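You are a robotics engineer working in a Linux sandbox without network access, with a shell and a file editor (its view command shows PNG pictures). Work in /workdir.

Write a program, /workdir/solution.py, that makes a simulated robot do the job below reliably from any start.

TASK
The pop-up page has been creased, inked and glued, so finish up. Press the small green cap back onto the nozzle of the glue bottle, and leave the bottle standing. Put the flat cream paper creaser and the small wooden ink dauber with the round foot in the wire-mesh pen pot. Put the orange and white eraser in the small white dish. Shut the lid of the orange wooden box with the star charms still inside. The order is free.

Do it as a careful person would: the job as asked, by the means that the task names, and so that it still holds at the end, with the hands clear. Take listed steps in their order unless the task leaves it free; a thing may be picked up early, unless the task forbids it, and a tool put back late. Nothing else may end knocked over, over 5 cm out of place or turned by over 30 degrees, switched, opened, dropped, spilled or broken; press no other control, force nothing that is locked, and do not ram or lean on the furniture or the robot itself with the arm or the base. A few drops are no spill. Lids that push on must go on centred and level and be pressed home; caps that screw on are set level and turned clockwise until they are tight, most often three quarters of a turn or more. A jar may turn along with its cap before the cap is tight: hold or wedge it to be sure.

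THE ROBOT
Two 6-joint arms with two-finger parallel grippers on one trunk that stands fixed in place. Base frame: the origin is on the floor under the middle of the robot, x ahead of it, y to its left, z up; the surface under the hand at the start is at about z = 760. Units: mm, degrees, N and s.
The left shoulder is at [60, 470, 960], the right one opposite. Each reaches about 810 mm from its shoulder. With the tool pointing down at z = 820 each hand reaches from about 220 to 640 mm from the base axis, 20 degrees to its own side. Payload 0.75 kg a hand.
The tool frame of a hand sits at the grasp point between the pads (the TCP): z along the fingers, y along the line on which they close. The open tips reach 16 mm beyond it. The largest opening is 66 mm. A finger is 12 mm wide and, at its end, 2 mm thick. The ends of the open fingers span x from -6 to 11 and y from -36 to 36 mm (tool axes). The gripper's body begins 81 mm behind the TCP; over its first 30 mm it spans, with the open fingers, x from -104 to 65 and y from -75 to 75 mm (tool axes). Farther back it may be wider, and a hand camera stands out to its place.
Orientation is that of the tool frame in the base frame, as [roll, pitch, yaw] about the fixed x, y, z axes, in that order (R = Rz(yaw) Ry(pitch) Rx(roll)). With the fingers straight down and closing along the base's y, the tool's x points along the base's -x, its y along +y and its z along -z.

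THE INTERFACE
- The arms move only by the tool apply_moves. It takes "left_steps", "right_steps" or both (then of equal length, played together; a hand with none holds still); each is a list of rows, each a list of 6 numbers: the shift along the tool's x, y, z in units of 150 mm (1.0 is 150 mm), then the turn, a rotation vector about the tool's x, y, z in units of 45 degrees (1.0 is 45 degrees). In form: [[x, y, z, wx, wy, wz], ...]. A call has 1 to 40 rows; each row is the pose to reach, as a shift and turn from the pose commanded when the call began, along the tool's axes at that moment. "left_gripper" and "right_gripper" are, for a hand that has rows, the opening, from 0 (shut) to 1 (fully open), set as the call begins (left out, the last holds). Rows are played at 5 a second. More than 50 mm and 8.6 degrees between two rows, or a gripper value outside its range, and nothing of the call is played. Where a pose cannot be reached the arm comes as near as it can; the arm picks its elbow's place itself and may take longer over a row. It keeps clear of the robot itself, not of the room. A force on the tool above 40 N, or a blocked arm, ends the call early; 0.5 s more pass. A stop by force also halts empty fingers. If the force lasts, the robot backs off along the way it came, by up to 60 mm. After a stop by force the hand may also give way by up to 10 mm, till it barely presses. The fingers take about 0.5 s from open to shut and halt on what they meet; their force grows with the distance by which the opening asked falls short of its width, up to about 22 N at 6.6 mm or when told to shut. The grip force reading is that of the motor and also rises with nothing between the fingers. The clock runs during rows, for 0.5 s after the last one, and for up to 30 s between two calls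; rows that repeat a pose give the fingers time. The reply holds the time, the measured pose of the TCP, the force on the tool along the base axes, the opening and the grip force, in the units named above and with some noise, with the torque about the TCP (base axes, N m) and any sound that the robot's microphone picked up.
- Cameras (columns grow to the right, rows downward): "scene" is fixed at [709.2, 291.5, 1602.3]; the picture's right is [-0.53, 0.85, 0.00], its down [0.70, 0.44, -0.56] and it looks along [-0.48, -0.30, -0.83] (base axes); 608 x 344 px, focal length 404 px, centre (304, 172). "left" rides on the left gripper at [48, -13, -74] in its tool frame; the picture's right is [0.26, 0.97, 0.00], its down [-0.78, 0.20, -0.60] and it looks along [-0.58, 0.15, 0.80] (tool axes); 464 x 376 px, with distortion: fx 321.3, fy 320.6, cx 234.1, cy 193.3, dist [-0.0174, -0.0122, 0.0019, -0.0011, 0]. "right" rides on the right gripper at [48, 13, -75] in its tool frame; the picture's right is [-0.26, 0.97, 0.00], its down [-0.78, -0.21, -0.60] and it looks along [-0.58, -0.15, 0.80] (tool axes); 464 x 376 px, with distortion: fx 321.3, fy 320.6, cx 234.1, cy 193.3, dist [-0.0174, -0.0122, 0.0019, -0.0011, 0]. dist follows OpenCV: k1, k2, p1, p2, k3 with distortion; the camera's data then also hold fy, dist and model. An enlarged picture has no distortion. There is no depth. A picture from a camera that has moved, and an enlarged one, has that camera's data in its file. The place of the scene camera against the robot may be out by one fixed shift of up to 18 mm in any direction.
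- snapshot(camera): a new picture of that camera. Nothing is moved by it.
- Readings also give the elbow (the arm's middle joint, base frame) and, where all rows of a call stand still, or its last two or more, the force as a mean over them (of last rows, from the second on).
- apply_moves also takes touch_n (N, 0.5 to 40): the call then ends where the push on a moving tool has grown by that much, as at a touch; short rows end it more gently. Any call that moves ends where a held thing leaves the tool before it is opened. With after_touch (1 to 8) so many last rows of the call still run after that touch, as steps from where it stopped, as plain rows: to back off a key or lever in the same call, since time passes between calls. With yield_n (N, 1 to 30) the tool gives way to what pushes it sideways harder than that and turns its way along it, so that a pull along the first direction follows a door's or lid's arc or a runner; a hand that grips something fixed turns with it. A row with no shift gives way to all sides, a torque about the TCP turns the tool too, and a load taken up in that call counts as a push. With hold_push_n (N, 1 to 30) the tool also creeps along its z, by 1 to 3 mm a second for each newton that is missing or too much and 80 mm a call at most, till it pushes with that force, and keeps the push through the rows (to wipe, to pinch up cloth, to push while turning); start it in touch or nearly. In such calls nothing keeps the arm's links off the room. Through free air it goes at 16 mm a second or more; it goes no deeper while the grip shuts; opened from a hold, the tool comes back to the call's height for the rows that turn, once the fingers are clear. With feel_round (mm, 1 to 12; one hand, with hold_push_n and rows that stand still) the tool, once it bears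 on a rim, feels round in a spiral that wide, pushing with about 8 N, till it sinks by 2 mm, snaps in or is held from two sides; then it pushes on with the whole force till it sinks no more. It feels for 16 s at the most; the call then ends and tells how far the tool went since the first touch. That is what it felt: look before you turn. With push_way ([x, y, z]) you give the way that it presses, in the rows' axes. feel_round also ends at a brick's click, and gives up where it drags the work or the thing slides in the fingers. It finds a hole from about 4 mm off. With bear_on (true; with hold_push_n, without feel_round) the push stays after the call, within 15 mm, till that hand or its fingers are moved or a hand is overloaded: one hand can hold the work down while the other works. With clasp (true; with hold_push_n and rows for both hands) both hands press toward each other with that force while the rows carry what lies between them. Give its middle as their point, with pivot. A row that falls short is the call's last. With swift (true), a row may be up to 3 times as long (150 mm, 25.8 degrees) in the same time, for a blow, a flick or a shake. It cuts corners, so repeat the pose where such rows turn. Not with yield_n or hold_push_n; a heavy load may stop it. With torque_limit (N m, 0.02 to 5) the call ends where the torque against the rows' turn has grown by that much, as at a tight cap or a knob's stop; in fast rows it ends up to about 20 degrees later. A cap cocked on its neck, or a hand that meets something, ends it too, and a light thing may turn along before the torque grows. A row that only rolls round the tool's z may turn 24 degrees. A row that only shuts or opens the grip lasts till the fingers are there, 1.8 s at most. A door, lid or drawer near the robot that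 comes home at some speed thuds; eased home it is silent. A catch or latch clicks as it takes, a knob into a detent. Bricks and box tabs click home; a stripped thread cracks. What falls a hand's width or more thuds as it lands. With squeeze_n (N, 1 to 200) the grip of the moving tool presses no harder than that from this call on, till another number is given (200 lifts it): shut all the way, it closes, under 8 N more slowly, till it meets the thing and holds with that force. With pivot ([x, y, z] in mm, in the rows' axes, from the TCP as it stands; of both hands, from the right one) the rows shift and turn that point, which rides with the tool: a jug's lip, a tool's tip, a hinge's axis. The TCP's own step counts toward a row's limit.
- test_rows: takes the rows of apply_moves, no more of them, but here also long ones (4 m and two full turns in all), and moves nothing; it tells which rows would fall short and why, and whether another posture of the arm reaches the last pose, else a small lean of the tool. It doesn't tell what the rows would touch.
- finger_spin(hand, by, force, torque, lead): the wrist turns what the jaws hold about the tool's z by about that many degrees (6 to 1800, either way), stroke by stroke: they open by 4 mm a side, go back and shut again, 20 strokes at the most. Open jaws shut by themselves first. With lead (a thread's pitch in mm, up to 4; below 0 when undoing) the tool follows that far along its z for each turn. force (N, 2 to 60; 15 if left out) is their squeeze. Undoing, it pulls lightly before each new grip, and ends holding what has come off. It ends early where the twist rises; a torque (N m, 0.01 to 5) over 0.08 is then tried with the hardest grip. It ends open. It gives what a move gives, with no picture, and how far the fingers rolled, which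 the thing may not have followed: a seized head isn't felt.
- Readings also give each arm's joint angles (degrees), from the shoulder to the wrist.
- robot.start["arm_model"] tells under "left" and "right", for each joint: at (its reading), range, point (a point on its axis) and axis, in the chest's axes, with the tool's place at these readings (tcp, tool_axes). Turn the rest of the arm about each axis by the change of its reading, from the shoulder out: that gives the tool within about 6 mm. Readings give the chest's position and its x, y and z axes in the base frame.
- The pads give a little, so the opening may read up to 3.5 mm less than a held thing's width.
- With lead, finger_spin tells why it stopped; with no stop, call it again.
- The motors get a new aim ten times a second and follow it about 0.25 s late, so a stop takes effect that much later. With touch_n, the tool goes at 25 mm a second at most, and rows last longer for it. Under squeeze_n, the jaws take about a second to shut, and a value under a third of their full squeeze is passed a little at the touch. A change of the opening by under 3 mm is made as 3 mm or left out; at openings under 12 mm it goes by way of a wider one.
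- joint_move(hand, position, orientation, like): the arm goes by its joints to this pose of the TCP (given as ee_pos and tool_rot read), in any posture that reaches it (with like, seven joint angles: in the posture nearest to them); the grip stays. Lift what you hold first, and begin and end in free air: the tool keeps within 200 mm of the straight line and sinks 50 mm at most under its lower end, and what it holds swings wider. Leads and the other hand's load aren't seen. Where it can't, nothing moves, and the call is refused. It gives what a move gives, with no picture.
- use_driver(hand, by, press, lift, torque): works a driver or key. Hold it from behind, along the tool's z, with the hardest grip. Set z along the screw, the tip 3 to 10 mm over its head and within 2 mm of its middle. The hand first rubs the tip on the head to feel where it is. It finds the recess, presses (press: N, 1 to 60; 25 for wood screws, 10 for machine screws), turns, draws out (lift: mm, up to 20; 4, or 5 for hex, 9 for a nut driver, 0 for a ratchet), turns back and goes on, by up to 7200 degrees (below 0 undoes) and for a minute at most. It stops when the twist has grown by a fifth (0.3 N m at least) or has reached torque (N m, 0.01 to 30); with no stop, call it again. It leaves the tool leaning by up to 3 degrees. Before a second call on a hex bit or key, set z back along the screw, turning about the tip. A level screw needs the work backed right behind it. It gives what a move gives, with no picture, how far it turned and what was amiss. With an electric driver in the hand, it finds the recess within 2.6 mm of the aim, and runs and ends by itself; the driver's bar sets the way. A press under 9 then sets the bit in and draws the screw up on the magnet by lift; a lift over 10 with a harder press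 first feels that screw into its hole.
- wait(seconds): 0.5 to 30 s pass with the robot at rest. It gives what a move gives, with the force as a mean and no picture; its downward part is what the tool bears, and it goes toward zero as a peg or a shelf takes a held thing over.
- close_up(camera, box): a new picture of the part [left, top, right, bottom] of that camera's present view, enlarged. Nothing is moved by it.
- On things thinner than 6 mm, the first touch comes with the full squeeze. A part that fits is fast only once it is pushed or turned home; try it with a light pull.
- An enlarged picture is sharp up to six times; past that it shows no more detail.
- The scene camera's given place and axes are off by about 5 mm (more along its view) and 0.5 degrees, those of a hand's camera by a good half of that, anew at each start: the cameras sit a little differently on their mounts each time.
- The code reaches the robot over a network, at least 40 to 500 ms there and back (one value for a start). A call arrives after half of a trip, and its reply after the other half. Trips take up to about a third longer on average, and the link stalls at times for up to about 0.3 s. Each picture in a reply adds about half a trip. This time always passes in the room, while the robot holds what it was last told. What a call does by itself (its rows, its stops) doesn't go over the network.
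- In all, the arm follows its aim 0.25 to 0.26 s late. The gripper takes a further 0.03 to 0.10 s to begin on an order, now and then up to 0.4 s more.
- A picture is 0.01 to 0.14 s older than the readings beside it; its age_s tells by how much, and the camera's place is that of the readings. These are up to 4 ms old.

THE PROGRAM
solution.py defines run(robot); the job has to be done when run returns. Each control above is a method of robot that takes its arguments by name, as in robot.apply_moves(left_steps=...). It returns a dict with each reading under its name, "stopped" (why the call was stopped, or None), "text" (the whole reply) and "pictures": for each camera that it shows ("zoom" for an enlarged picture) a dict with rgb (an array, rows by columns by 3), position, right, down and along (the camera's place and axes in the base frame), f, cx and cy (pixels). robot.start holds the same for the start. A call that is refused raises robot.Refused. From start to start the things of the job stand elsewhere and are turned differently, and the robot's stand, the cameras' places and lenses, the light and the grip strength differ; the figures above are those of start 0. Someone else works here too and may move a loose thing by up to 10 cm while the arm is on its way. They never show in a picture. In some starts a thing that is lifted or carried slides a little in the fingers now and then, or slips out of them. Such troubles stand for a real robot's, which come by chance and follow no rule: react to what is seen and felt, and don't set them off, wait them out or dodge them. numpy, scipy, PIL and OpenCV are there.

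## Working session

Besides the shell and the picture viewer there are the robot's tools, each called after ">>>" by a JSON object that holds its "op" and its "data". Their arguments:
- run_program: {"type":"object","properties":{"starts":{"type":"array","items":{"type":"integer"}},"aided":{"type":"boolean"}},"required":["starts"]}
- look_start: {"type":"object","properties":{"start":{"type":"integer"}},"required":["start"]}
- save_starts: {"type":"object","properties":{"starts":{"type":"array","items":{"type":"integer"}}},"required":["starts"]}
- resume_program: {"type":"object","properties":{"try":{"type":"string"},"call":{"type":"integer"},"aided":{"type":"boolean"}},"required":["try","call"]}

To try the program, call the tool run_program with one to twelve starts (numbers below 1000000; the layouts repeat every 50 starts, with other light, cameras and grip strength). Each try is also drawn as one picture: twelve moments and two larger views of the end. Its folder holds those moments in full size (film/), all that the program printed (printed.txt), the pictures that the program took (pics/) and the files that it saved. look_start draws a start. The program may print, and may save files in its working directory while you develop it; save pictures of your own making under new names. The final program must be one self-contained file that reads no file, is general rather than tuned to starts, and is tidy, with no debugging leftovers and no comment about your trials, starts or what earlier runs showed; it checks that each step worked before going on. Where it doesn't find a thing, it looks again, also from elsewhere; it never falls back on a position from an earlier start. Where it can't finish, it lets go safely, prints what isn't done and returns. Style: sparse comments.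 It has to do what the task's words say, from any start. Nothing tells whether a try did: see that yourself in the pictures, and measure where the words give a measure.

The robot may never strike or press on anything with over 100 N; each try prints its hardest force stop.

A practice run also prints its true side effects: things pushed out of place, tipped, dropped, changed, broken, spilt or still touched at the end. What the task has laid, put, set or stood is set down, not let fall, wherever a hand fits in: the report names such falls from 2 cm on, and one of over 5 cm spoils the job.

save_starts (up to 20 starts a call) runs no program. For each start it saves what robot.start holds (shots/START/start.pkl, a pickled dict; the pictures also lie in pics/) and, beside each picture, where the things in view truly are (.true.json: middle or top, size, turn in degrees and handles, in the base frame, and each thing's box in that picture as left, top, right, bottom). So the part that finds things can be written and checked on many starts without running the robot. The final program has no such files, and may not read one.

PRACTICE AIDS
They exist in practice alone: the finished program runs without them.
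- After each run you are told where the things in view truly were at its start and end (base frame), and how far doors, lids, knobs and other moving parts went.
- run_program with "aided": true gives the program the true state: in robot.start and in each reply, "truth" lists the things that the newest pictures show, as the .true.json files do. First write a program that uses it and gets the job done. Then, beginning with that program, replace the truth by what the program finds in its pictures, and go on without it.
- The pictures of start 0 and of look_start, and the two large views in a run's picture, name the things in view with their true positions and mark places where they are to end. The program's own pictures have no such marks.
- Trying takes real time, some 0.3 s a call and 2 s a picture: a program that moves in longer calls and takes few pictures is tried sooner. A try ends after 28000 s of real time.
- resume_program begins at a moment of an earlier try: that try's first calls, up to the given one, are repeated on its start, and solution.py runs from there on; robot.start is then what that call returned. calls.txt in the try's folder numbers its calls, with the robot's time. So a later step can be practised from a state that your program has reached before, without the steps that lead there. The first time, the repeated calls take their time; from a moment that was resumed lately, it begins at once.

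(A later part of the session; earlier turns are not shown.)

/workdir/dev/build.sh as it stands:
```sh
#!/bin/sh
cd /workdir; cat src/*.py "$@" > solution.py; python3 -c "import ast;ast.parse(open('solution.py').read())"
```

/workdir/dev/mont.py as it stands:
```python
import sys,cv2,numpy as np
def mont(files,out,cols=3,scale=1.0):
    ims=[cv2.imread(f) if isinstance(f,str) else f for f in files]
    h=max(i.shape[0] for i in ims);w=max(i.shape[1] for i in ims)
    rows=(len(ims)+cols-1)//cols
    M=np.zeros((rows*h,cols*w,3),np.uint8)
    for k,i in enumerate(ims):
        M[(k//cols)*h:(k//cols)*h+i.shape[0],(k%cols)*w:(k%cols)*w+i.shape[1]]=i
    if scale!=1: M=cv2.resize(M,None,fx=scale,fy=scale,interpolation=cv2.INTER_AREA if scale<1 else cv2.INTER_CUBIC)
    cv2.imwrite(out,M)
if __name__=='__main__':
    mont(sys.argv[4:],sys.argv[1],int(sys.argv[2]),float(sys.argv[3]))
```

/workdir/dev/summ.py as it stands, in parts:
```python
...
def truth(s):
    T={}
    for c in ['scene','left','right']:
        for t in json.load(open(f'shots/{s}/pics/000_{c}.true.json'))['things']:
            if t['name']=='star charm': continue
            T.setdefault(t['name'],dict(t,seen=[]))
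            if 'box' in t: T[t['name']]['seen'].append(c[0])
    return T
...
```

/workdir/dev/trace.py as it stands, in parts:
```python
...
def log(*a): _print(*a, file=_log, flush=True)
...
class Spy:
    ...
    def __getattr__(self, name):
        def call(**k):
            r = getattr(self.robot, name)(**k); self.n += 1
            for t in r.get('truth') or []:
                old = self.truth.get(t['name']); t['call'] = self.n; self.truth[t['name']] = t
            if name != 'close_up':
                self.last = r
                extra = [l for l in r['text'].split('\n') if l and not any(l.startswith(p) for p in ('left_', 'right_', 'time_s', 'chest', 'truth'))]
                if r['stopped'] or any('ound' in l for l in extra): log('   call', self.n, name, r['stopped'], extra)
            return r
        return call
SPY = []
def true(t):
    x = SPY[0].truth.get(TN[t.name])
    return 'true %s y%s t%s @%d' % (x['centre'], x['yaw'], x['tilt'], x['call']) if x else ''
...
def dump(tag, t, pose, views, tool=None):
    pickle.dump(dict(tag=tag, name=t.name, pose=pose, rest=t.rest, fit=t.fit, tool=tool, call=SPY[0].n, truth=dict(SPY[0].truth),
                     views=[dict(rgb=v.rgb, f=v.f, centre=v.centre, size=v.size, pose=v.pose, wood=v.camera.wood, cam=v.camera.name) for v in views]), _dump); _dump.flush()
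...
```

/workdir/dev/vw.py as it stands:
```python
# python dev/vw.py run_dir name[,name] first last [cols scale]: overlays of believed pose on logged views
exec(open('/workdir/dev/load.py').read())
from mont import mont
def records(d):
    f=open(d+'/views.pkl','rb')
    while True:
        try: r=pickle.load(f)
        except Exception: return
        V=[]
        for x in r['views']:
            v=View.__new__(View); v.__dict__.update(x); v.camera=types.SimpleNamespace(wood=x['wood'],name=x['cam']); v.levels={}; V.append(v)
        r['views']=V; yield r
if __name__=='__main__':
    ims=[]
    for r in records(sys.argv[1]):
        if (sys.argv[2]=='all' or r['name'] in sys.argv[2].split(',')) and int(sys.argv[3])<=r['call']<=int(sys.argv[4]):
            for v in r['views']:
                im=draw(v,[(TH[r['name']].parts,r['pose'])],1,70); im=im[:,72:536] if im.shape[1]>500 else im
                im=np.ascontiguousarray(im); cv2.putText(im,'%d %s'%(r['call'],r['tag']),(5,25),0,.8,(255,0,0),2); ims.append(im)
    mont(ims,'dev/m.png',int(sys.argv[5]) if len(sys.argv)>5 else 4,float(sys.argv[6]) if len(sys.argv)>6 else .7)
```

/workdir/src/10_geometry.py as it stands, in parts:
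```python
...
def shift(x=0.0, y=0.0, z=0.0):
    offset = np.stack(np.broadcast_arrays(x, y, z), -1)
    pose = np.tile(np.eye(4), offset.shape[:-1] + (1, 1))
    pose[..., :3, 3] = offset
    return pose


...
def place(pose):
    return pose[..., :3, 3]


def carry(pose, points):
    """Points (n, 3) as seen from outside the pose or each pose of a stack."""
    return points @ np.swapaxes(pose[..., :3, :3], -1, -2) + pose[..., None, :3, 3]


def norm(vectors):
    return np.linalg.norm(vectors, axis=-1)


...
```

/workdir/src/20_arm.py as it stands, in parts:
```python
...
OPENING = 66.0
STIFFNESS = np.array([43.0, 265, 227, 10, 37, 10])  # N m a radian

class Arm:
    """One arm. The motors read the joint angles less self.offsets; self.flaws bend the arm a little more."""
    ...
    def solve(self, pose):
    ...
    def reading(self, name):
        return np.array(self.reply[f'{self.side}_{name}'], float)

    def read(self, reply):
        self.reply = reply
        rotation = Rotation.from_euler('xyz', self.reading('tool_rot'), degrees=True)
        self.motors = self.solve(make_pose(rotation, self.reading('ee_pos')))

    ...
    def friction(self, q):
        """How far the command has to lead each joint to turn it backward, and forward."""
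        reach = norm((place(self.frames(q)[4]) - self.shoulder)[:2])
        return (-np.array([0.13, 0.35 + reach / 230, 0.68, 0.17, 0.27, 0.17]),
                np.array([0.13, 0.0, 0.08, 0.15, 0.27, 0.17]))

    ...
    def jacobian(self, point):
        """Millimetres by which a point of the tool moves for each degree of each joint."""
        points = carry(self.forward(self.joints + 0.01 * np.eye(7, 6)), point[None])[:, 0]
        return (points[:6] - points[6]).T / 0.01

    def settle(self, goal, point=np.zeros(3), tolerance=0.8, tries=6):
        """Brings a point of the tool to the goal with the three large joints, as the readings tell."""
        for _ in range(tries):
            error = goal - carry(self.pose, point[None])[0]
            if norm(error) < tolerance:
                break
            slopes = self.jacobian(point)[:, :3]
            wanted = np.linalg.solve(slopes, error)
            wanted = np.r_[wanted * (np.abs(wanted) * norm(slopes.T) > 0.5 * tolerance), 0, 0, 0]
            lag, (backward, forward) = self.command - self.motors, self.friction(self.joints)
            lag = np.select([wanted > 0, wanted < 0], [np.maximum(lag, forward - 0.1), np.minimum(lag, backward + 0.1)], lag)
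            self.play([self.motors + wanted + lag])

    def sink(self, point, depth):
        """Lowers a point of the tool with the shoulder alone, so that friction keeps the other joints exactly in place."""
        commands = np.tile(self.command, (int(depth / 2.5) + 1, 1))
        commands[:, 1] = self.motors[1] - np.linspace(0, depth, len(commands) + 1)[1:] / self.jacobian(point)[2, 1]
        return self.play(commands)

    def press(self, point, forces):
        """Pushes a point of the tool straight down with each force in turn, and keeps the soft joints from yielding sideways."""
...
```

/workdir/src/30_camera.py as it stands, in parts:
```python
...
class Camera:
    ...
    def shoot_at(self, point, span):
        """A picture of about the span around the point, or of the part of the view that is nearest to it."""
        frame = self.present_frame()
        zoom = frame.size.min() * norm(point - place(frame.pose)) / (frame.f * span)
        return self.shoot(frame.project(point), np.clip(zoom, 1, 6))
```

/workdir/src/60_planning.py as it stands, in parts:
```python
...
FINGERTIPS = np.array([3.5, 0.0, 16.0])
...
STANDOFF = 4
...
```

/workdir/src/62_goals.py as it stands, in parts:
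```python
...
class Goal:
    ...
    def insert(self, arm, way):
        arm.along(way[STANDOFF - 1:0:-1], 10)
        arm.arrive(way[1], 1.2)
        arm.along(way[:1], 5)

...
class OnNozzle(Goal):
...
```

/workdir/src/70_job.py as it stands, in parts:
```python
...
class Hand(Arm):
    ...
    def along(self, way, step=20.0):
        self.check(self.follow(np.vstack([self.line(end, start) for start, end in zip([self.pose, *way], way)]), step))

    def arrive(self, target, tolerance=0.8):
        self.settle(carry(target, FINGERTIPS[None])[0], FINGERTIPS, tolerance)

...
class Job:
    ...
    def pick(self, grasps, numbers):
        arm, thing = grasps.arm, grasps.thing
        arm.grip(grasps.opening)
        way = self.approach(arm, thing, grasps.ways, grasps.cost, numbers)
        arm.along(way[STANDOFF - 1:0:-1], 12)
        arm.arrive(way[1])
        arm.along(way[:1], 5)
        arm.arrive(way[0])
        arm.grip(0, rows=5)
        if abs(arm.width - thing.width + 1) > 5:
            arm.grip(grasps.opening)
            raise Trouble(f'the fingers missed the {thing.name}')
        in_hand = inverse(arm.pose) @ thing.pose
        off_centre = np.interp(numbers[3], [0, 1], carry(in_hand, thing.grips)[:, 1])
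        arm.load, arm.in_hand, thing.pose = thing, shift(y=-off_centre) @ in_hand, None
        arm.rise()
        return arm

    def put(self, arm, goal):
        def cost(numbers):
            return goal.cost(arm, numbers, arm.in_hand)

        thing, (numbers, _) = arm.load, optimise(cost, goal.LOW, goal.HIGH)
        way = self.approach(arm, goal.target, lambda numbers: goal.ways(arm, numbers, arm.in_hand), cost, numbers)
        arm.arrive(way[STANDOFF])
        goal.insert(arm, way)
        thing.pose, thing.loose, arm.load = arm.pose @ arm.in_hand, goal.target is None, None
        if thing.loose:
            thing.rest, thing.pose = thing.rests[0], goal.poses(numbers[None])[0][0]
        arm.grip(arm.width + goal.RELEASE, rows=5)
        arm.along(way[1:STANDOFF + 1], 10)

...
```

```bash
cd /workdir && sed -n '/^plan cap/,/^reached cap/p' runs/019_start4/trace.txt | cut -c1-170; grep -E "PRINT|END|slid|call .* apply|reached" runs/019_start4/trace.txt | cut -c1-170; grep -n "216" runs/019_start0/trace.txt | head -2 | cut -c150-900; python3 dev/vw.py runs/019_start0 cap 180 230 6 0.6
```

```text
plan cap OnNozzle 0.3 right [58.7 10.9  0.1  0. ]
#145 grip 31 t317 right tip [311.6  -4.4 966. ] F [ 3.6  8.6 -2.5] w 29.9
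   include 45 [ 0.  -0.1  0.1]
   track cap True [-0.1  0.1  0. ] fit 0.55/0.36 call 149 [456.6 -30.6 770.1] y0 t0 true [450.0, -30.0, 771.0] y-90.0 t0 @149
   include 12 [ 0.1 -0.1 -0.1]
   track cap True [ 0.  -0.1  0. ] fit 0.71/0.36 call 153 [456.6 -30.6 770.1] y0 t0 true [450.0, -30.0, 771.0] y-90.0 t0 @153
   approach [58.7 10.9  0.1  0. ] cost 0.2 q [ 47. -25.  47.   2.  58. -13.] tilt 11
#169 grip 0 t350 right tip [455.5 -30.8 768.3] F [3.2 4.2 0.3] w 10.5
#171 picked t355 right tip [445.6 -48.3 963. ] F [ 3.4  2.9 -5.5] w 10.5
   include 0 [0. 0. 0.]
   track bottle True [-0.4  0.   0. ] fit 0.45/0.34 call 175 [ 468.9 -125.5  845. ] y0 t0 true [462.0, -125.0, 845.0] y-30.0 t0 @175
   include 0 [0. 0. 0.]
   track bottle True [ 0.  -0.2  0. ] fit 0.46/0.34 call 179 [ 468.9 -125.7  845. ] y0 t0 true [462.0, -125.0, 845.0] y-30.0 t0 @179
   slid [-0.4 -0.7 -2.8 -0.3  0.2 -0. ] fit 0.21>0.44 call 181 [ 468.  -126.7  948.4] y-42 t1 true [461.0, -127.0, 949.0] y-134.0 t1 @181
   approach [-42.3] cost 0.1 q [ 42. -48.  58.  -5.  70.  27.] tilt 11
bottle [ 468.9 -125.7  760. ]
#188 standoff cap [ 467.7 -127.1  940.2] F [-0.2 -1.  -7.7] w 10.5 dq [-0.08, -2.44, -1.06, 0.03, 0.15, -0.02]
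      true [461.0, -127.0, 956.0] y-134.0 t0 @190 true [462.0, -125.0, 845.0] y-30.0 t0 @190
#191 sink 9 cap [ 468.  -127.   931.3] F [-10.6  -9.1  -0.9] w 10.5 dq [-0.08, -0.2, -0.71, 0.06, -0.01, 0.03]
      true [461.0, -126.0, 945.0] y-134.0 t1 @193 true [462.0, -125.0, 845.0] y-30.0 t0 @193
#194 sink 8 cap [ 468.2 -127.   919.4] F [-16.1 -13.7  -4.2] w 10.5 dq [-0.08, -0.65, -0.31, 0.08, -0.2, -0.01]
      true [462.0, -126.0, 934.0] y-134.0 t2 @196 true [462.0, -125.0, 845.0] y-30.0 t0 @196
#197 sink 8 cap [ 468.4 -126.9  909.8] F [-15.  -11.6  -1. ] w 10.5 dq [-0.06, -0.24, -0.2, 0.06, -0.06, -0.01]
      true [462.0, -126.0, 924.0] y-134.0 t3 @199 true [462.0, -126.0, 845.0] y-30.0 t0 @199
#200 sink 5 cap [ 469.3 -126.6  909.5] F [-9.  -5.3  6.6] w 10.5 dq [-0.06, 0.49, -0.2, 0.14, 0.17, -0.03]
      true [463.0, -125.0, 923.0] y-134.0 t3 @202 true [462.0, -125.0, 845.0] y-30.0 t0 @202
#203 sink 4 cap [ 469.  -126.8  909.4] F [-9.7 -8.3  5.7] w 10.5 dq [-0.03, 0.34, -0.05, 0.06, -0.08, 0.02]
      true [462.0, -126.0, 923.0] y-135.0 t3 @205 true [462.0, -125.0, 845.0] y-30.0 t0 @205
#206 press cap [ 469.  -126.6  909.3] F [-3.5 -4.3 10.6] w 10.5 dq [-0.04, 0.66, 0.23, 0.37, 0.01, 0.01]
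      true [462.0, -125.0, 923.0] y-136.0 t2 @207 true [462.0, -125.0, 845.0] y-30.0 t0 @207
#208 press cap [ 468.8 -126.5  909.2] F [ 3.9  3.7 18.7] w 10.5 dq [0.05, 1.0, 0.48, 0.35, 0.11, 0.07]
      true [462.0, -125.0, 923.0] y-137.0 t1 @209 true [462.0, -125.0, 845.0] y-30.0 t0 @209
#210 press cap [ 468.4 -126.3  909.2] F [-1.9 -2.5 16. ] w 10.5 dq [0.07, 1.4, 0.67, 0.41, 0.21, 0.07]
      true [462.0, -126.0, 923.0] y-138.0 t0 @211 true [462.0, -125.0, 845.0] y-30.0 t0 @211
#212 press cap [ 467.8 -126.6  909.1] F [ 3.4  2.2 20.6] w 10.5 dq [0.11, 1.75, 0.93, 0.42, 0.11, 0.1]
      true [461.0, -126.0, 922.0] y-138.0 t0 @213 true [461.0, -126.0, 845.0] y-30.0 t0 @213
#214 press cap [ 467.8 -126.8  907.6] F [-1.6 -2.2 21.4] w 10.5 dq [0.16, 2.09, 0.92, 0.45, 0.34, 0.14]
      true [461.0, -126.0, 922.0] y-139.0 t0 @215 true [461.0, -126.0, 845.0] y-30.0 t0 @215
#216 press cap [ 467.6 -126.6  906.7] F [ 8.5  6.9 27.9] w 10.9 dq [0.17, 2.48, 1.2, 0.48, 0.23, 0.17]
      true [461.0, -126.0, 922.0] y-140.0 t1 @217 true [461.0, -126.0, 845.0] y-30.0 t0 @217
#218 press cap [ 466.5 -127.1  904.9] F [ 7.9  6.5 30.8] w 11.2 dq [0.25, 2.89, 1.2, 0.31, 0.17, 0.3]
      true [460.0, -126.0, 922.0] y-141.0 t1 @219 true [461.0, -126.0, 845.0] y-30.0 t0 @219
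#220 press cap [ 466.4 -127.5  901.8] F [ 6.3  5.1 30.4] w 11.9 dq [0.28, 3.37, 0.97, 0.23, 0.35, 0.36]
      true [461.0, -126.0, 922.0] y-141.0 t1 @221 true [461.0, -126.0, 845.0] y-30.0 t0 @221
#222 press cap [ 466.6 -127.3  893.5] F [ 5.2  4.8 23.1] w 12.2 dq [0.09, 1.94, 0.25, -0.15, 0.07, 0.19]
      true [462.0, -125.0, 922.0] y-141.0 t1 @223 true [462.0, -125.0, 845.0] y-30.0 t0 @223
#224 press cap [ 471.8 -124.5  893.6] F [ 6.4  6.  22.3] w 12.2 dq [-0.01, 1.49, 0.29, -0.38, -0.01, 0.37]
      true [467.0, -123.0, 922.0] y-141.0 t1 @225 true [464.0, -124.0, 845.0] y-30.0 t2 @225
#226 press cap [ 471.3 -125.6  893.7] F [-13.9 -10.    4.6] w 12.2 dq [-0.26, 0.68, -0.62, -0.42, 0.34, -0.11]
      true [466.0, -124.0, 922.0] y-142.0 t1 @227 true [464.0, -125.0, 845.0] y-30.0 t2 @227
      true [467.0, -123.0, 922.0] y-142.0 t1 @229 true [464.0, -125.0, 845.0] y-30.0 t2 @229
#230 grip 24 t418 right tip [ 472.8 -126.5  905.2] F [-10.9  -8.7   5.8] w 24.1
#231 put t420 right tip [ 468.6 -126.9  955. ] F [-1.3 -0.6 -7.7] w 24.5
   at [ 471.5 -125.1  903.8] y-42 t3
reached cap True true [462.0, -126.0, 922.0] y-142.0 t0 @234 | true [462.0, -126.0, 845.0] y-30.0 t0 @234
   slid [-0.5 -0.  -3.1 -0.  -3.9  0. ] fit 0.23>0.32 call 129 [328.9  24.6 803.8] y33 t4 true [322.0, 26.0, 806.0] y33.0 t1 @129
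reached eraser True true [323.0, 27.0, 771.0] y31.0 t2 @144 | true [323.0, 27.0, 773.0] y-175.0 t0 @144
   slid [-0.4 -0.7 -2.8 -0.3  0.2 -0. ] fit 0.21>0.44 call 181 [ 468.  -126.7  948.4] y-42 t1 true [461.0, -127.0, 949.0] y-134.0 t1 @181
reached cap True true [462.0, -126.0, 922.0] y-142.0 t0 @234 | true [462.0, -126.0, 845.0] y-30.0 t0 @234
   slid [ 0. -0.  0. -0.  0. -0.] fit 0.42>0.42 call 270 [441.3 187.9 909.2] y-117 t1 true [435.0, 189.0, 912.0] y-155.0 t1 @270
reached dauber True true [434.0, 190.0, 799.0] y-154.0 t0 @285 | true [434.0, 185.0, 809.0] y111.0 t0 @285
   slid [-2.9 -0.  -1.8  0.  -1.3  0. ] fit 0.05>0.24 call 321 [450.  163.6 958.2] y113 t91 true [446.0, 166.0, 957.0] y-154.0 t90 @321
reached creaser True true [435.0, 172.0, 828.0] y-141.0 t67 @334 | true [434.0, 185.0, 809.0] y111.0 t0 @334
PRINT All done.
END t602 calls 335 real 664 cpu 92
commanded pose is now the measured one ["right joints allow a turn about the tool's z of: [90.0, -250.0]", 'stops so far: 1, the hardest at 40 N', 'stopped in row 2 (right hand): the force on the tool passed its limit at 40 N (the readings are from after the stop); the commanded pose is now the measured one']
```

View /workdir/dev/m.png

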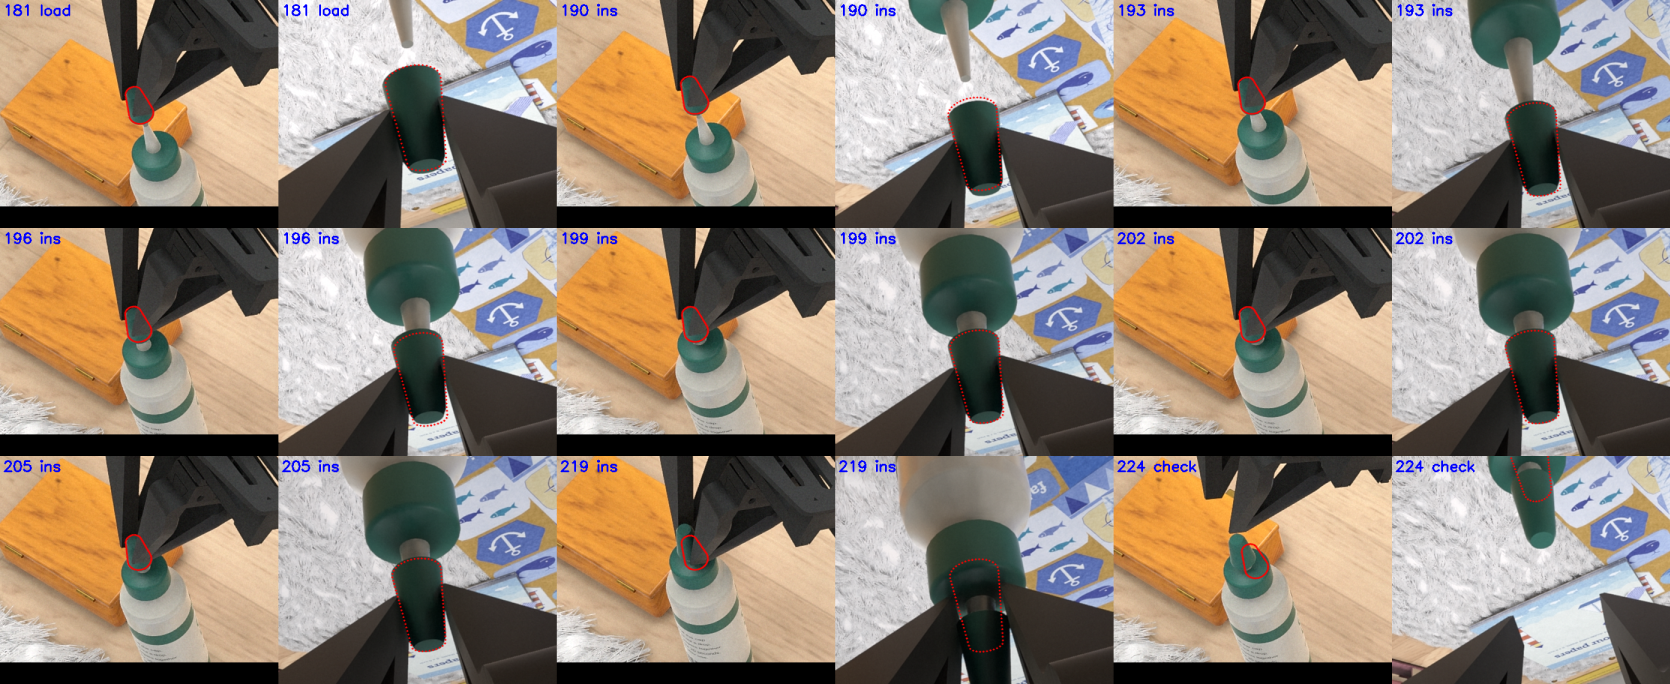

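```bash
cd /workdir && python3 dev/vw.py runs/019_start4 cap 150 240 6 0.6; grep -n -i -E "click|sound|thud|heard" runs/019_start*/calls.txt runs/019_start*/printed.txt | head; sed -n 186,190p runs/019_start4/calls.txt | cut -c1-300
```

```text
186 372.4 s apply_moves
187 373.8 s apply_moves
188 375.0 s apply_moves
189 375.5 s close_up
190 376.2 s close_up
```

View /workdir/dev/m.png

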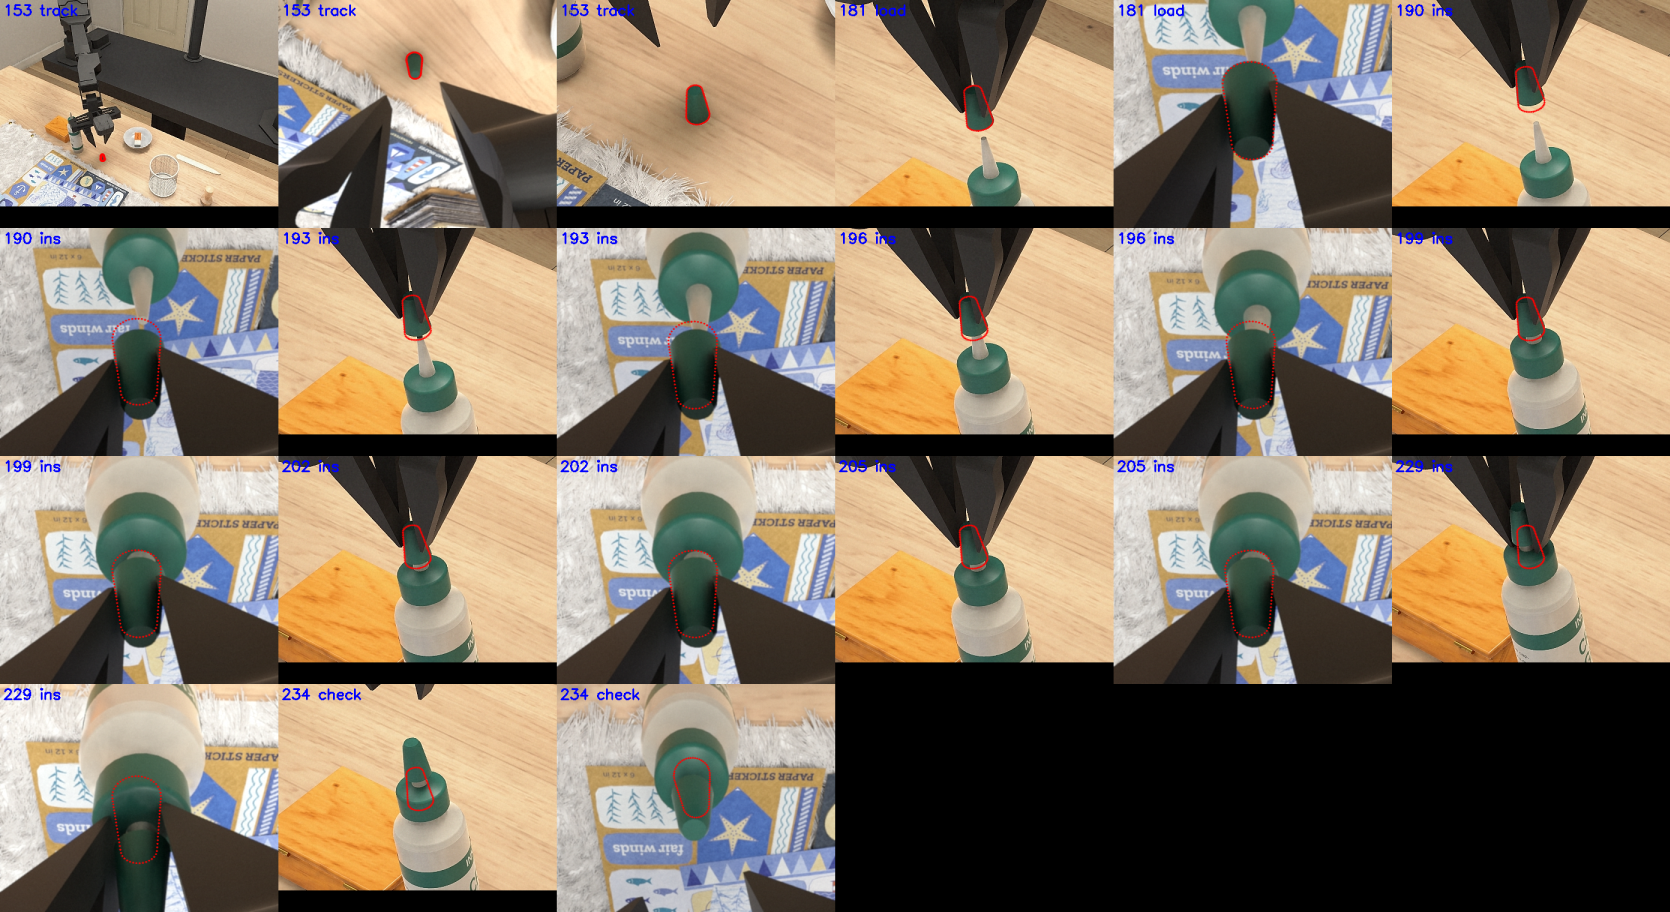

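```bash
cd /workdir && python3 - <<'EOF'
def sub(f,a,b,n=1):
    s=open(f).read(); assert s.count(a)>=1,(f,a); open(f,'w').write(s.replace(a,b,n))
s=open('src/20_arm.py').read()
a=s.index('    def settle('); b=s.index('    def sink(')
s=s[:a]+'''    def settle(self, goal, point, slack, tries=6):
        """Brings a point of the tool to within the slack of the goal, in each axis, as the readings tell.

        A joint that moves stops a little off its aim, so only as few joints move as are worth it.
        """
        for _ in range(tries):
            error, slopes = (goal - carry(self.pose, point[None])[0]) / slack, self.jacobian(point) / np.reshape(slack, (-1, 1))
            if norm(error) < 1:
                break
            choices = []
            for moving in itertools.product((0, 1), (0, 1), (0, 1), (0, 1), (0, 1), [0]):
                own = slopes * moving
                step = np.linalg.solve(own.T @ own + np.diag([0.1, 0.1, 0.1, 2, 2, 2]), own.T @ error)
                choices.append((error @ (error - own @ step) + np.sum((own * SCATTER) ** 2), step))
            wanted = min(choices, key=lambda choice: choice[0])[1]
            if not wanted.any():
                break
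            lag, (backward, forward) = self.command - self.motors, self.friction(self.joints)
            lag = np.select([wanted > 0, wanted < 0], [np.maximum(lag, forward - 0.1), np.minimum(lag, backward + 0.1)], lag)
            self.play([self.motors + wanted + lag] * 2)

'''+s[b:]
s=s.replace("STIFFNESS = ","SCATTER = np.array([0.08, 0.2, 0.15, 0.1, 0.1, 0.1])\nSTIFFNESS = ",1)
open('src/20_arm.py','w').write(s)
sub('src/70_job.py','''    def arrive(self, target, tolerance=0.8):
        self.settle(carry(target, FINGERTIPS[None])[0], FINGERTIPS, tolerance)''','''    def arrive(self, target, sideways=1.0, vertical=3.0):
        self.settle(carry(target, FINGERTIPS[None])[0], FINGERTIPS, np.array([sideways, sideways, vertical]))''')
sub('src/70_job.py','arm.arrive(way[0])','arm.arrive(way[0], 1.2, 1.6)')
sub('src/70_job.py','        arm.arrive(way[STANDOFF])\n','')
sub('src/62_goals.py','        arm.along(way[STANDOFF - 1:0:-1], 10)\n        arm.arrive(way[1], 1.2)','        arm.arrive(way[STANDOFF], 2, 5)\n        arm.along(way[STANDOFF - 1:0:-1], 10)\n        arm.arrive(way[1], 2, 4)')
sub('dev/trace.py',"""('left_', 'right_', 'time_s', 'chest', 'truth'))]
                if r['stopped'] or any('ound' in l for l in extra):""","""('left_', 'right_', 'time_s', 'chest', 'truth', 'left joints allow', 'right joints allow', 'stops so far', 'stopped in'))]
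                if r['stopped'] or any(l not in SEEN_LINES or 'ound' in l or 'lick' in l or 'hud' in l for l in extra):
                    SEEN_LINES.update(extra)
                   """)
sub('dev/trace.py',"SPY = []","SPY = []; SEEN_LINES = set()")
open('dev/trace.py','a').write('''
_moves = open('moves.pkl', 'wb'); _play = Arm.play
def play(self, commands, **k):
    m, c = self.motors.copy(), self.command.copy(); r = _play(self, commands, **k); import sys
    pickle.dump(dict(side=self.side, m0=m, c0=c, m1=self.motors.copy(), c1=self.command.copy(), rows=np.array(commands), by=sys._getframe(1).f_code.co_name, off=self.offsets.copy(), call=SPY[0].n, F=self.reading('wrist_force'), stopped=r, wanted=sys._getframe(1).f_locals.get('wanted')), _moves); _moves.flush()
    return r
Arm.play = play
''')
EOF
cat > dev/exp11.py <<'EOF'
def rec(arm, tag):
    log('#%d' % arm.robot.n, tag, 'cap', place(arm.pose @ arm.in_hand), 'F', arm.reading('wrist_force'), 'w', arm.width, 'dq', (arm.command - arm.motors).round(2).tolist())
def insert(self, arm, way):
    W = self.world; c = place(arm.in_hand); arm.arrive(way[STANDOFF], .7, 4); log('bottle', place(self.target.pose)); rec(arm, 'standoff')
    def look(tag, both=False):
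        V = [W.scene.shoot_at(place(arm.pose @ arm.in_hand), 60)] + ([arm.camera.shoot_at(place(arm.pose @ arm.in_hand), 60)] if both else [])
        dump(tag, self.thing, arm.pose @ arm.in_hand, V, self.target.pose); log('     ', true(self.thing), true(self.target))
    look('ins', True)
    for f in (0, 5, 9, 13, 17, 21):
        arm.sink(c, place(arm.pose @ arm.in_hand)[2] - 908); rec(arm, 'sunk')
        if f: arm.press(c, [f/2, f, f]); rec(arm, 'press %d' % f)
        look('ins', True)
        if f: arm.press(c, [0])
        arm.along([shift(z=8) @ arm.pose], 4); rec(arm, 'pulled'); look('pull', True)
        if arm.robot.truth['glue bottle']['centre'][2] > 847: log('FAST at', f); break
    arm.along([shift(z=-8) @ arm.pose], 3); rec(arm, 'down'); look('down')
OnNozzle.insert = insert
_tasks = Job.tasks
Job.tasks = lambda self: {k: v for k, v in _tasks(self).items() if 'cap' in k or 'lid' in k}
EOF
dev/build.sh dev/trace.py dev/exp11.py; sed -n '/class Spy/,/^SPY/p' dev/trace.py
```

```text
class Spy:
    def __init__(self, robot): self.robot = robot; self.start = robot.start; self.n = 0; self.last = robot.start; self.Refused = robot.Refused; self.truth = {}; SPY.append(self)
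    def __getattr__(self, name):
        def call(**k):
            r = getattr(self.robot, name)(**k); self.n += 1
            for t in r.get('truth') or []:
                old = self.truth.get(t['name']); t['call'] = self.n; self.truth[t['name']] = t
            if name != 'close_up':
                self.last = r
                extra = [l for l in r['text'].split('\n') if l and not any(l.startswith(p) for p in ('left_', 'right_', 'time_s', 'chest', 'truth', 'left joints allow', 'right joints allow', 'stops so far', 'stopped in'))]
                if r['stopped'] or any(l not in SEEN_LINES or 'ound' in l or 'lick' in l or 'hud' in l for l in extra):
                    SEEN_LINES.update(extra)
                    log('   call', self.n, name, r['stopped'], extra)
            return r
        return call
SPY = []; SEEN_LINES = set()
```

>>> {"op": "run_program", "data": {"starts": [0,1,2,3,4,5], "aided": true}}

```text
start 0: the program ran to its end; ended at 283 s after 166 calls; force stops 0; side effects: none; picture: runs/020_start0/film.png
truly, at the start (base frame, mm): eraser middle [265.0, -47.0, 766.0], turned 70.0 degrees; trinket dish middle [322.0, 101.0, 773.0], turned -77.0 degrees; glue bottle middle [470.0, -72.0, 845.0], turned -3.0 degrees; ink dauber middle [463.0, 288.0, 795.0], turned -168.0 degrees; pen pot middle [448.0, 100.0, 809.0], turned -99.0 degrees; trinket box lid middle [480.0, -180.0, 821.0], turned to 110.0 degrees (shut 0.0, open 110.0); bone folder middle [303.0, 305.0, 763.0], turned 150.0 degrees; star charm middle [422.0, -152.0, 765.0], turned -81.0 degrees; wooden trinket box middle [430.0, -180.0, 774.0], turned -90.0 degrees; star charm middle [439.0, -181.0, 765.0], turned -61.0 degrees; star charm middle [423.0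, -210.0, 765.0], turned -41.0 degrees; glue cap middle [450.0, 20.0, 771.0], turned -90.0 degrees; kelp sticker middle [543.0, -104.0, 774.0], its own corners [[529.0, -75.0, 774.0], [529.0, -132.0, 774.0], [557.0, -132.0, 774.0], [557.0, -75.0, 774.0]], 100% lying open; sailing boat chipboard shape middle [548.0, 83.0, 775.0], turned -90.0 degrees; fair winds sticker middle [576.0, -104.0, 774.0], its own corners [[564.0, -75.0, 774.0], [564.0, -132.0, 774.0], [588.0, -132.0, 774.0], [588.0, -75.0, 774.0]], 100% lying open; seahorse chipboard shape middle [560.0, 149.0, 775.0], turned -90.0 degrees
truly, at the end (base frame, mm): eraser middle [265.0, -47.0, 766.0], turned 70.0 degrees; trinket dish middle [322.0, 101.0, 773.0], turned -77.0 degrees; glue bottle middle [468.0, -75.0, 845.0], turned -4.0 degrees; ink dauber middle [463.0, 288.0, 795.0], turned -168.0 degrees; pen pot middle [448.0, 100.0, 809.0], turned -99.0 degrees; trinket box lid middle [429.0, -180.0, 791.0], turned to -0.0 degrees (shut 0.0, open 110.0); bone folder middle [303.0, 305.0, 763.0], turned 150.0 degrees
truly, parts that move: trinket box lid turns from 0 (shut) to 110 (open) degrees: 110 at the start, -0 to 110 on the way, -0 at the end; journal cover turns from 0 (shut) to 190 (open) degrees: -0 at the start, -0 to -0 on the way, -0 at the end; first journal insert turns from 0 (shut) to 180 (open) degrees: -0 at the start, -0 to -0 on the way, -0 at the end; second journal insert turns from 0 (shut) to 175 (open) degrees: -0 at the start, -0 to -0 on the way, -0 at the end; stapler arm turns from 0 (shut) to 7 (open) degrees: -0 at the start, -0 to -0 on the way, -0 at the end; third journal insert turns from 0 (shut) to 160 (open) degrees: -0 at the start, -0 to -0 on the way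, -0 at the end
All done.

start 1: the program ran to its end; ended at 314 s after 187 calls; force stops 0; side effects: none; picture: runs/020_start1/film.png
truly, at the start (base frame, mm): eraser middle [342.0, -155.0, 766.0], turned 113.0 degrees; trinket dish middle [278.0, 53.0, 773.0], turned -103.0 degrees; glue bottle middle [449.0, -51.0, 845.0], turned -98.0 degrees; ink dauber middle [470.0, 372.0, 795.0], turned 62.0 degrees; pen pot middle [444.0, 143.0, 809.0], turned 158.0 degrees; trinket box lid middle [480.0, -180.0, 821.0], turned to 110.0 degrees (shut 0.0, open 110.0); bone folder middle [357.0, 369.0, 763.0], turned -174.0 degrees; glue cap middle [450.0, 20.0, 771.0], turned -90.0 degrees; sailing boat chipboard shape middle [548.0, 83.0, 775.0], turned -90.0 degrees; star charm middle [422.0, -152.0, 765.0], turned -81.0 degrees; seahorse chipboard shape middle [560.0, 149.0, 775.0], turned -90.0 degrees; lighthouse chipboard shape middle [562.0, 120.0, 775.0], turned -90.0 degrees; wooden trinket box middle [430.0, -180.0, 774.0], turned -90.0 degrees; kelp chipboard shape middle [550.0, 40.0, 775.0], turned -90.0 degrees; star charm middle [423.0, -210.0, 765.0], turned -41.0 degrees; star charm middle [439.0, -181.0, 765.0], turned -61.0 degrees
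truly, at the end (base frame, mm): eraser middle [342.0, -155.0, 766.0], turned 113.0 degrees; trinket dish middle [278.0, 53.0, 773.0], turned -103.0 degrees; glue bottle middle [439.0, -44.0, 845.0], turned -97.0 degrees; ink dauber middle [470.0, 372.0, 795.0], turned 62.0 degrees; pen pot middle [444.0, 143.0, 809.0], turned 158.0 degrees; trinket box lid middle [430.0, -180.0, 791.0], turned to -0.0 degrees (shut 0.0, open 110.0); bone folder middle [357.0, 369.0, 763.0], turned -174.0 degrees
truly, parts that move: trinket box lid turns from 0 (shut) to 110 (open) degrees: 110 at the start, -0 to 110 on the way, -0 at the end; journal cover turns from 0 (shut) to 190 (open) degrees: -0 at the start, -0 to -0 on the way, -0 at the end; first journal insert turns from 0 (shut) to 180 (open) degrees: -0 at the start, -0 to -0 on the way, -0 at the end; second journal insert turns from 0 (shut) to 175 (open) degrees: -0 at the start, -0 to -0 on the way, -0 at the end; stapler arm turns from 0 (shut) to 7 (open) degrees: -0 at the start, -0 to -0 on the way, -0 at the end; third journal insert turns from 0 (shut) to 160 (open) degrees: -0 at the start, -0 to -0 on the way, -0 at the end
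All done.

start 2: the program ran to its end; ended at 697 s after 447 calls; force stops 0; side effects: none; picture: runs/020_start2/film.png
truly, at the start (base frame, mm): eraser middle [393.0, -95.0, 766.0], turned 62.0 degrees; trinket dish middle [344.0, 36.0, 773.0], turned 152.0 degrees; glue bottle middle [525.0, -89.0, 845.0], turned 49.0 degrees; ink dauber middle [521.0, 352.0, 795.0], turned 74.0 degrees; pen pot middle [489.0, 90.0, 809.0], turned 95.0 degrees; trinket box lid middle [530.0, -180.0, 821.0], turned to 110.0 degrees (shut 0.0, open 110.0); bone folder middle [369.0, 200.0, 763.0], turned 176.0 degrees; star charm middle [472.0, -152.0, 765.0], turned -81.0 degrees; wooden trinket box middle [480.0, -180.0, 774.0], turned -90.0 degrees; star charm middle [473.0, -210.0, 765.0], turned -41.0 degrees; star charm middle [489.0, -181.0, 765.0], turned -61.0 degrees; glue cap middle [500.0, 20.0, 771.0], turned -90.0 degrees; kelp sticker middle [593.0, -104.0, 774.0], its own corners [[579.0, -75.0, 774.0], [579.0, -132.0, 774.0], [607.0, -132.0, 774.0], [607.0, -75.0, 774.0]], 100% lying open
truly, at the end (base frame, mm): eraser middle [393.0, -95.0, 766.0], turned 62.0 degrees; trinket dish middle [344.0, 36.0, 773.0], turned 152.0 degrees; glue bottle middle [523.0, -92.0, 845.0], turned 49.0 degrees; ink dauber middle [521.0, 352.0, 795.0], turned 74.0 degrees; pen pot middle [489.0, 90.0, 809.0], turned 95.0 degrees; trinket box lid middle [478.0, -179.0, 791.0], turned to -0.0 degrees (shut 0.0, open 110.0); bone folder middle [369.0, 200.0, 763.0], turned 176.0 degrees
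truly, parts that move: trinket box lid turns from 0 (shut) to 110 (open) degrees: 110 at the start, -0 to 110 on the way, -0 at the end; journal cover turns from 0 (shut) to 190 (open) degrees: -0 at the start, -0 to -0 on the way, -0 at the end; first journal insert turns from 0 (shut) to 180 (open) degrees: -0 at the start, -0 to -0 on the way, -0 at the end; second journal insert turns from 0 (shut) to 175 (open) degrees: -0 at the start, -0 to -0 on the way, -0 at the end; third journal insert turns from 0 (shut) to 160 (open) degrees: -0 at the start, -0 to -0 on the way, -0 at the end; stapler arm turns from 0 (shut) to 7 (open) degrees: -0 at the start, -0 to -0 on the way, -0 at the end
Trying again: the lid is still open.
Trying again: the lid is still open.
Trying again: the lid is still open.
Trying again: the lid is still open.
Trying again: the lid is still open.
Trying again: the lid is still open.
Trying again: the lid is still open.
Trying again: the lid is still open.
Trying again: the lid is still open.
Trying again: the lid is still open.
Trying again: the lid is still open.
Trying again: the lid is still open.
Trying again: the lid is still open.
Trying again: the lid is still open.
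Trying again: the lid is still open.
Trying again: the lid is still open.
Not done: shut the lid of the box.

start 3: the program ran to its end; ended at 291 s after 192 calls; force stops 0; side effects: none; picture: runs/020_start3/film.png
truly, at the start (base frame, mm): eraser middle [325.0, -208.0, 766.0], turned -87.0 degrees; trinket dish middle [296.0, -10.0, 773.0], turned -8.0 degrees; glue bottle middle [421.0, -92.0, 845.0], turned 106.0 degrees; ink dauber middle [460.0, 303.0, 795.0], turned -68.0 degrees; pen pot middle [432.0, 69.0, 809.0], turned 109.0 degrees; trinket box lid middle [480.0, -230.0, 821.0], turned to 110.0 degrees (shut 0.0, open 110.0); bone folder middle [324.0, 316.0, 763.0], turned -134.0 degrees; glue cap middle [450.0, -30.0, 771.0], turned -90.0 degrees; sailing boat chipboard shape middle [548.0, 33.0, 775.0], turned -90.0 degrees; seahorse chipboard shape middle [560.0, 99.0, 775.0], turned -90.0 degrees; lighthouse chipboard shape middle [562.0, 70.0, 775.0], turned -90.0 degrees; kelp chipboard shape middle [550.0, -11.0, 775.0], turned -90.0 degrees; star charm middle [422.0, -202.0, 765.0], turned -81.0 degrees; wooden trinket box middle [430.0, -230.0, 774.0], turned -90.0 degrees; starfish sticker middle [571.0, -92.0, 774.0], its own corners [[551.0, -66.0, 774.0], [551.0, -118.0, 774.0], [601.0, -118.0, 774.0], [601.0, -66.0, 774.0]], 100% lying open; star charm middle [423.0, -260.0, 765.0], turned -41.0 degrees
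truly, at the end (base frame, mm): eraser middle [325.0, -208.0, 766.0], turned -87.0 degrees; trinket dish middle [296.0, -10.0, 773.0], turned -8.0 degrees; glue bottle middle [417.0, -94.0, 845.0], turned 106.0 degrees; ink dauber middle [460.0, 303.0, 795.0], turned -68.0 degrees; pen pot middle [432.0, 69.0, 809.0], turned 109.0 degrees; trinket box lid middle [429.0, -230.0, 791.0], turned to -0.0 degrees (shut 0.0, open 110.0); bone folder middle [324.0, 316.0, 763.0], turned -134.0 degrees; wooden trinket box middle [429.0, -230.0, 774.0], turned -90.0 degrees
truly, parts that move: trinket box lid turns from 0 (shut) to 110 (open) degrees: 110 at the start, -0 to 110 on the way, -0 at the end; journal cover turns from 0 (shut) to 190 (open) degrees: -0 at the start, -0 to -0 on the way, -0 at the end; first journal insert turns from 0 (shut) to 180 (open) degrees: -0 at the start, -0 to -0 on the way, -0 at the end; second journal insert turns from 0 (shut) to 175 (open) degrees: -0 at the start, -0 to -0 on the way, -0 at the end; third journal insert turns from 0 (shut) to 160 (open) degrees: -0 at the start, -0 to -0 on the way, -0 at the end; stapler arm turns from 0 (shut) to 7 (open) degrees: -0 at the start, -0 to -0 on the way, -0 at the end
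Trying again: the lid is still open.
All done.

start 4: the program ran to its end; ended at 354 s after 182 calls; force stops 0; side effects: none; picture: runs/020_start4/film.png
truly, at the start (base frame, mm): eraser middle [295.0, -124.0, 766.0], turned -173.0 degrees; trinket dish middle [323.0, 27.0, 773.0], turned -175.0 degrees; glue bottle middle [462.0, -125.0, 845.0], turned -30.0 degrees; ink dauber middle [413.0, 314.0, 795.0], turned -38.0 degrees; pen pot middle [434.0, 185.0, 809.0], turned 111.0 degrees; trinket box lid middle [480.0, -230.0, 821.0], turned to 110.0 degrees (shut 0.0, open 110.0); bone folder middle [306.0, 245.0, 763.0], turned -88.0 degrees; wooden trinket box middle [430.0, -230.0, 774.0], turned -90.0 degrees; star charm middle [422.0, -202.0, 765.0], turned -81.0 degrees; star charm middle [439.0, -231.0, 765.0], turned -61.0 degrees; star charm middle [423.0, -260.0, 765.0], turned -41.0 degrees; kelp sticker middle [543.0, -154.0, 774.0], its own corners [[529.0, -125.0, 774.0], [529.0, -182.0, 774.0], [557.0, -182.0, 774.0], [557.0, -125.0, 774.0]], 100% lying open; glue cap middle [450.0, -30.0, 771.0], turned -90.0 degrees; fair winds sticker middle [576.0, -154.0, 774.0], its own corners [[564.0, -125.0, 774.0], [564.0, -182.0, 774.0], [588.0, -182.0, 774.0], [588.0, -125.0, 774.0]], 100% lying open; sailing boat chipboard shape middle [548.0, 33.0, 775.0], turned -90.0 degrees; starfish sticker middle [571.0, -92.0, 774.0], its own corners [[551.0, -66.0, 774.0], [551.0, -118.0, 774.0], [601.0, -118.0, 774.0], [601.0, -66.0, 774.0]], 100% lying open
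truly, at the end (base frame, mm): eraser middle [295.0, -124.0, 766.0], turned -173.0 degrees; trinket dish middle [323.0, 27.0, 773.0], turned -175.0 degrees; glue bottle middle [460.0, -126.0, 845.0], turned -30.0 degrees; ink dauber middle [413.0, 314.0, 795.0], turned -38.0 degrees; pen pot middle [434.0, 185.0, 809.0], turned 111.0 degrees; trinket box lid middle [430.0, -230.0, 791.0], turned to -0.0 degrees (shut 0.0, open 110.0); bone folder middle [306.0, 245.0, 763.0], turned -88.0 degrees; wooden trinket box middle [430.0, -230.0, 774.0], turned -90.0 degrees; glue cap middle [460.0, -126.0, 922.0], turned -129.0 degrees
truly, parts that move: trinket box lid turns from 0 (shut) to 110 (open) degrees: 110 at the start, -0 to 110 on the way, -0 at the end; journal cover turns from 0 (shut) to 190 (open) degrees: -0 at the start, -0 to -0 on the way, -0 at the end; first journal insert turns from 0 (shut) to 180 (open) degrees: -0 at the start, -0 to -0 on the way, -0 at the end; second journal insert turns from 0 (shut) to 175 (open) degrees: -0 at the start, -0 to -0 on the way, -0 at the end; third journal insert turns from 0 (shut) to 160 (open) degrees: -0 at the start, -0 to -0 on the way, -0 at the end; stapler arm turns from 0 (shut) to 7 (open) degrees: -0 at the start, -0 to -0 on the way, -0 at the end
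All done.

start 5: the program ran to its end; ended at 375 s after 211 calls; force stops 0; side effects: none; picture: runs/020_start5/film.png
truly, at the start (base frame, mm): eraser middle [443.0, -75.0, 766.0], turned 173.0 degrees; trinket dish middle [302.0, 5.0, 773.0], turned 108.0 degrees; glue bottle middle [473.0, -137.0, 845.0], turned 159.0 degrees; ink dauber middle [323.0, 154.0, 795.0], turned -17.0 degrees; pen pot middle [436.0, 127.0, 809.0], turned 6.0 degrees; trinket box lid middle [480.0, -230.0, 821.0], turned to 110.0 degrees (shut 0.0, open 110.0); bone folder middle [287.0, 252.0, 763.0], turned 12.0 degrees; star charm middle [422.0, -202.0, 765.0], turned -81.0 degrees; wooden trinket box middle [430.0, -230.0, 774.0], turned -90.0 degrees; star charm middle [439.0, -231.0, 765.0], turned -61.0 degrees; star charm middle [423.0, -260.0, 765.0], turned -41.0 degrees; glue cap middle [450.0, -30.0, 771.0], turned -90.0 degrees; kelp sticker middle [543.0, -154.0, 774.0], its own corners [[529.0, -125.0, 774.0], [529.0, -182.0, 774.0], [557.0, -182.0, 774.0], [557.0, -125.0, 774.0]], 100% lying open; fair winds sticker middle [576.0, -154.0, 774.0], its own corners [[564.0, -125.0, 774.0], [564.0, -182.0, 774.0], [588.0, -182.0, 774.0], [588.0, -125.0, 774.0]], 100% lying open; starfish sticker middle [571.0, -92.0, 774.0], its own corners [[551.0, -66.0, 774.0], [551.0, -118.0, 774.0], [601.0, -118.0, 774.0], [601.0, -66.0, 774.0]], 100% lying open; kelp chipboard shape middle [550.0, -11.0, 775.0], turned -90.0 degrees
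truly, at the end (base frame, mm): eraser middle [443.0, -75.0, 766.0], turned 173.0 degrees; trinket dish middle [302.0, 5.0, 773.0], turned 108.0 degrees; glue bottle middle [470.0, -138.0, 845.0], turned 159.0 degrees; ink dauber middle [323.0, 154.0, 795.0], turned -17.0 degrees; pen pot middle [436.0, 127.0, 809.0], turned 6.0 degrees; trinket box lid middle [429.0, -230.0, 791.0], turned to -0.0 degrees (shut 0.0, open 110.0); bone folder middle [287.0, 252.0, 763.0], turned 12.0 degrees; glue cap middle [470.0, -138.0, 922.0], turned -165.0 degrees; wooden trinket box middle [429.0, -230.0, 774.0], turned -90.0 degrees
truly, parts that move: trinket box lid turns from 0 (shut) to 110 (open) degrees: 110 at the start, -0 to 110 on the way, -0 at the end; journal cover turns from 0 (shut) to 190 (open) degrees: -0 at the start, -0 to -0 on the way, -0 at the end; first journal insert turns from 0 (shut) to 180 (open) degrees: -0 at the start, -0 to -0 on the way, -0 at the end; second journal insert turns from 0 (shut) to 175 (open) degrees: -0 at the start, -0 to -0 on the way, -0 at the end; third journal insert turns from 0 (shut) to 160 (open) degrees: -0 at the start, -0 to -0 on the way, -0 at the end; stapler arm turns from 0 (shut) to 7 (open) degrees: -0 at the start, -0 to -0 on the way, -0 at the end
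Trying again: the lid is still open.
Trying again: the lid is still open.
All done.
```

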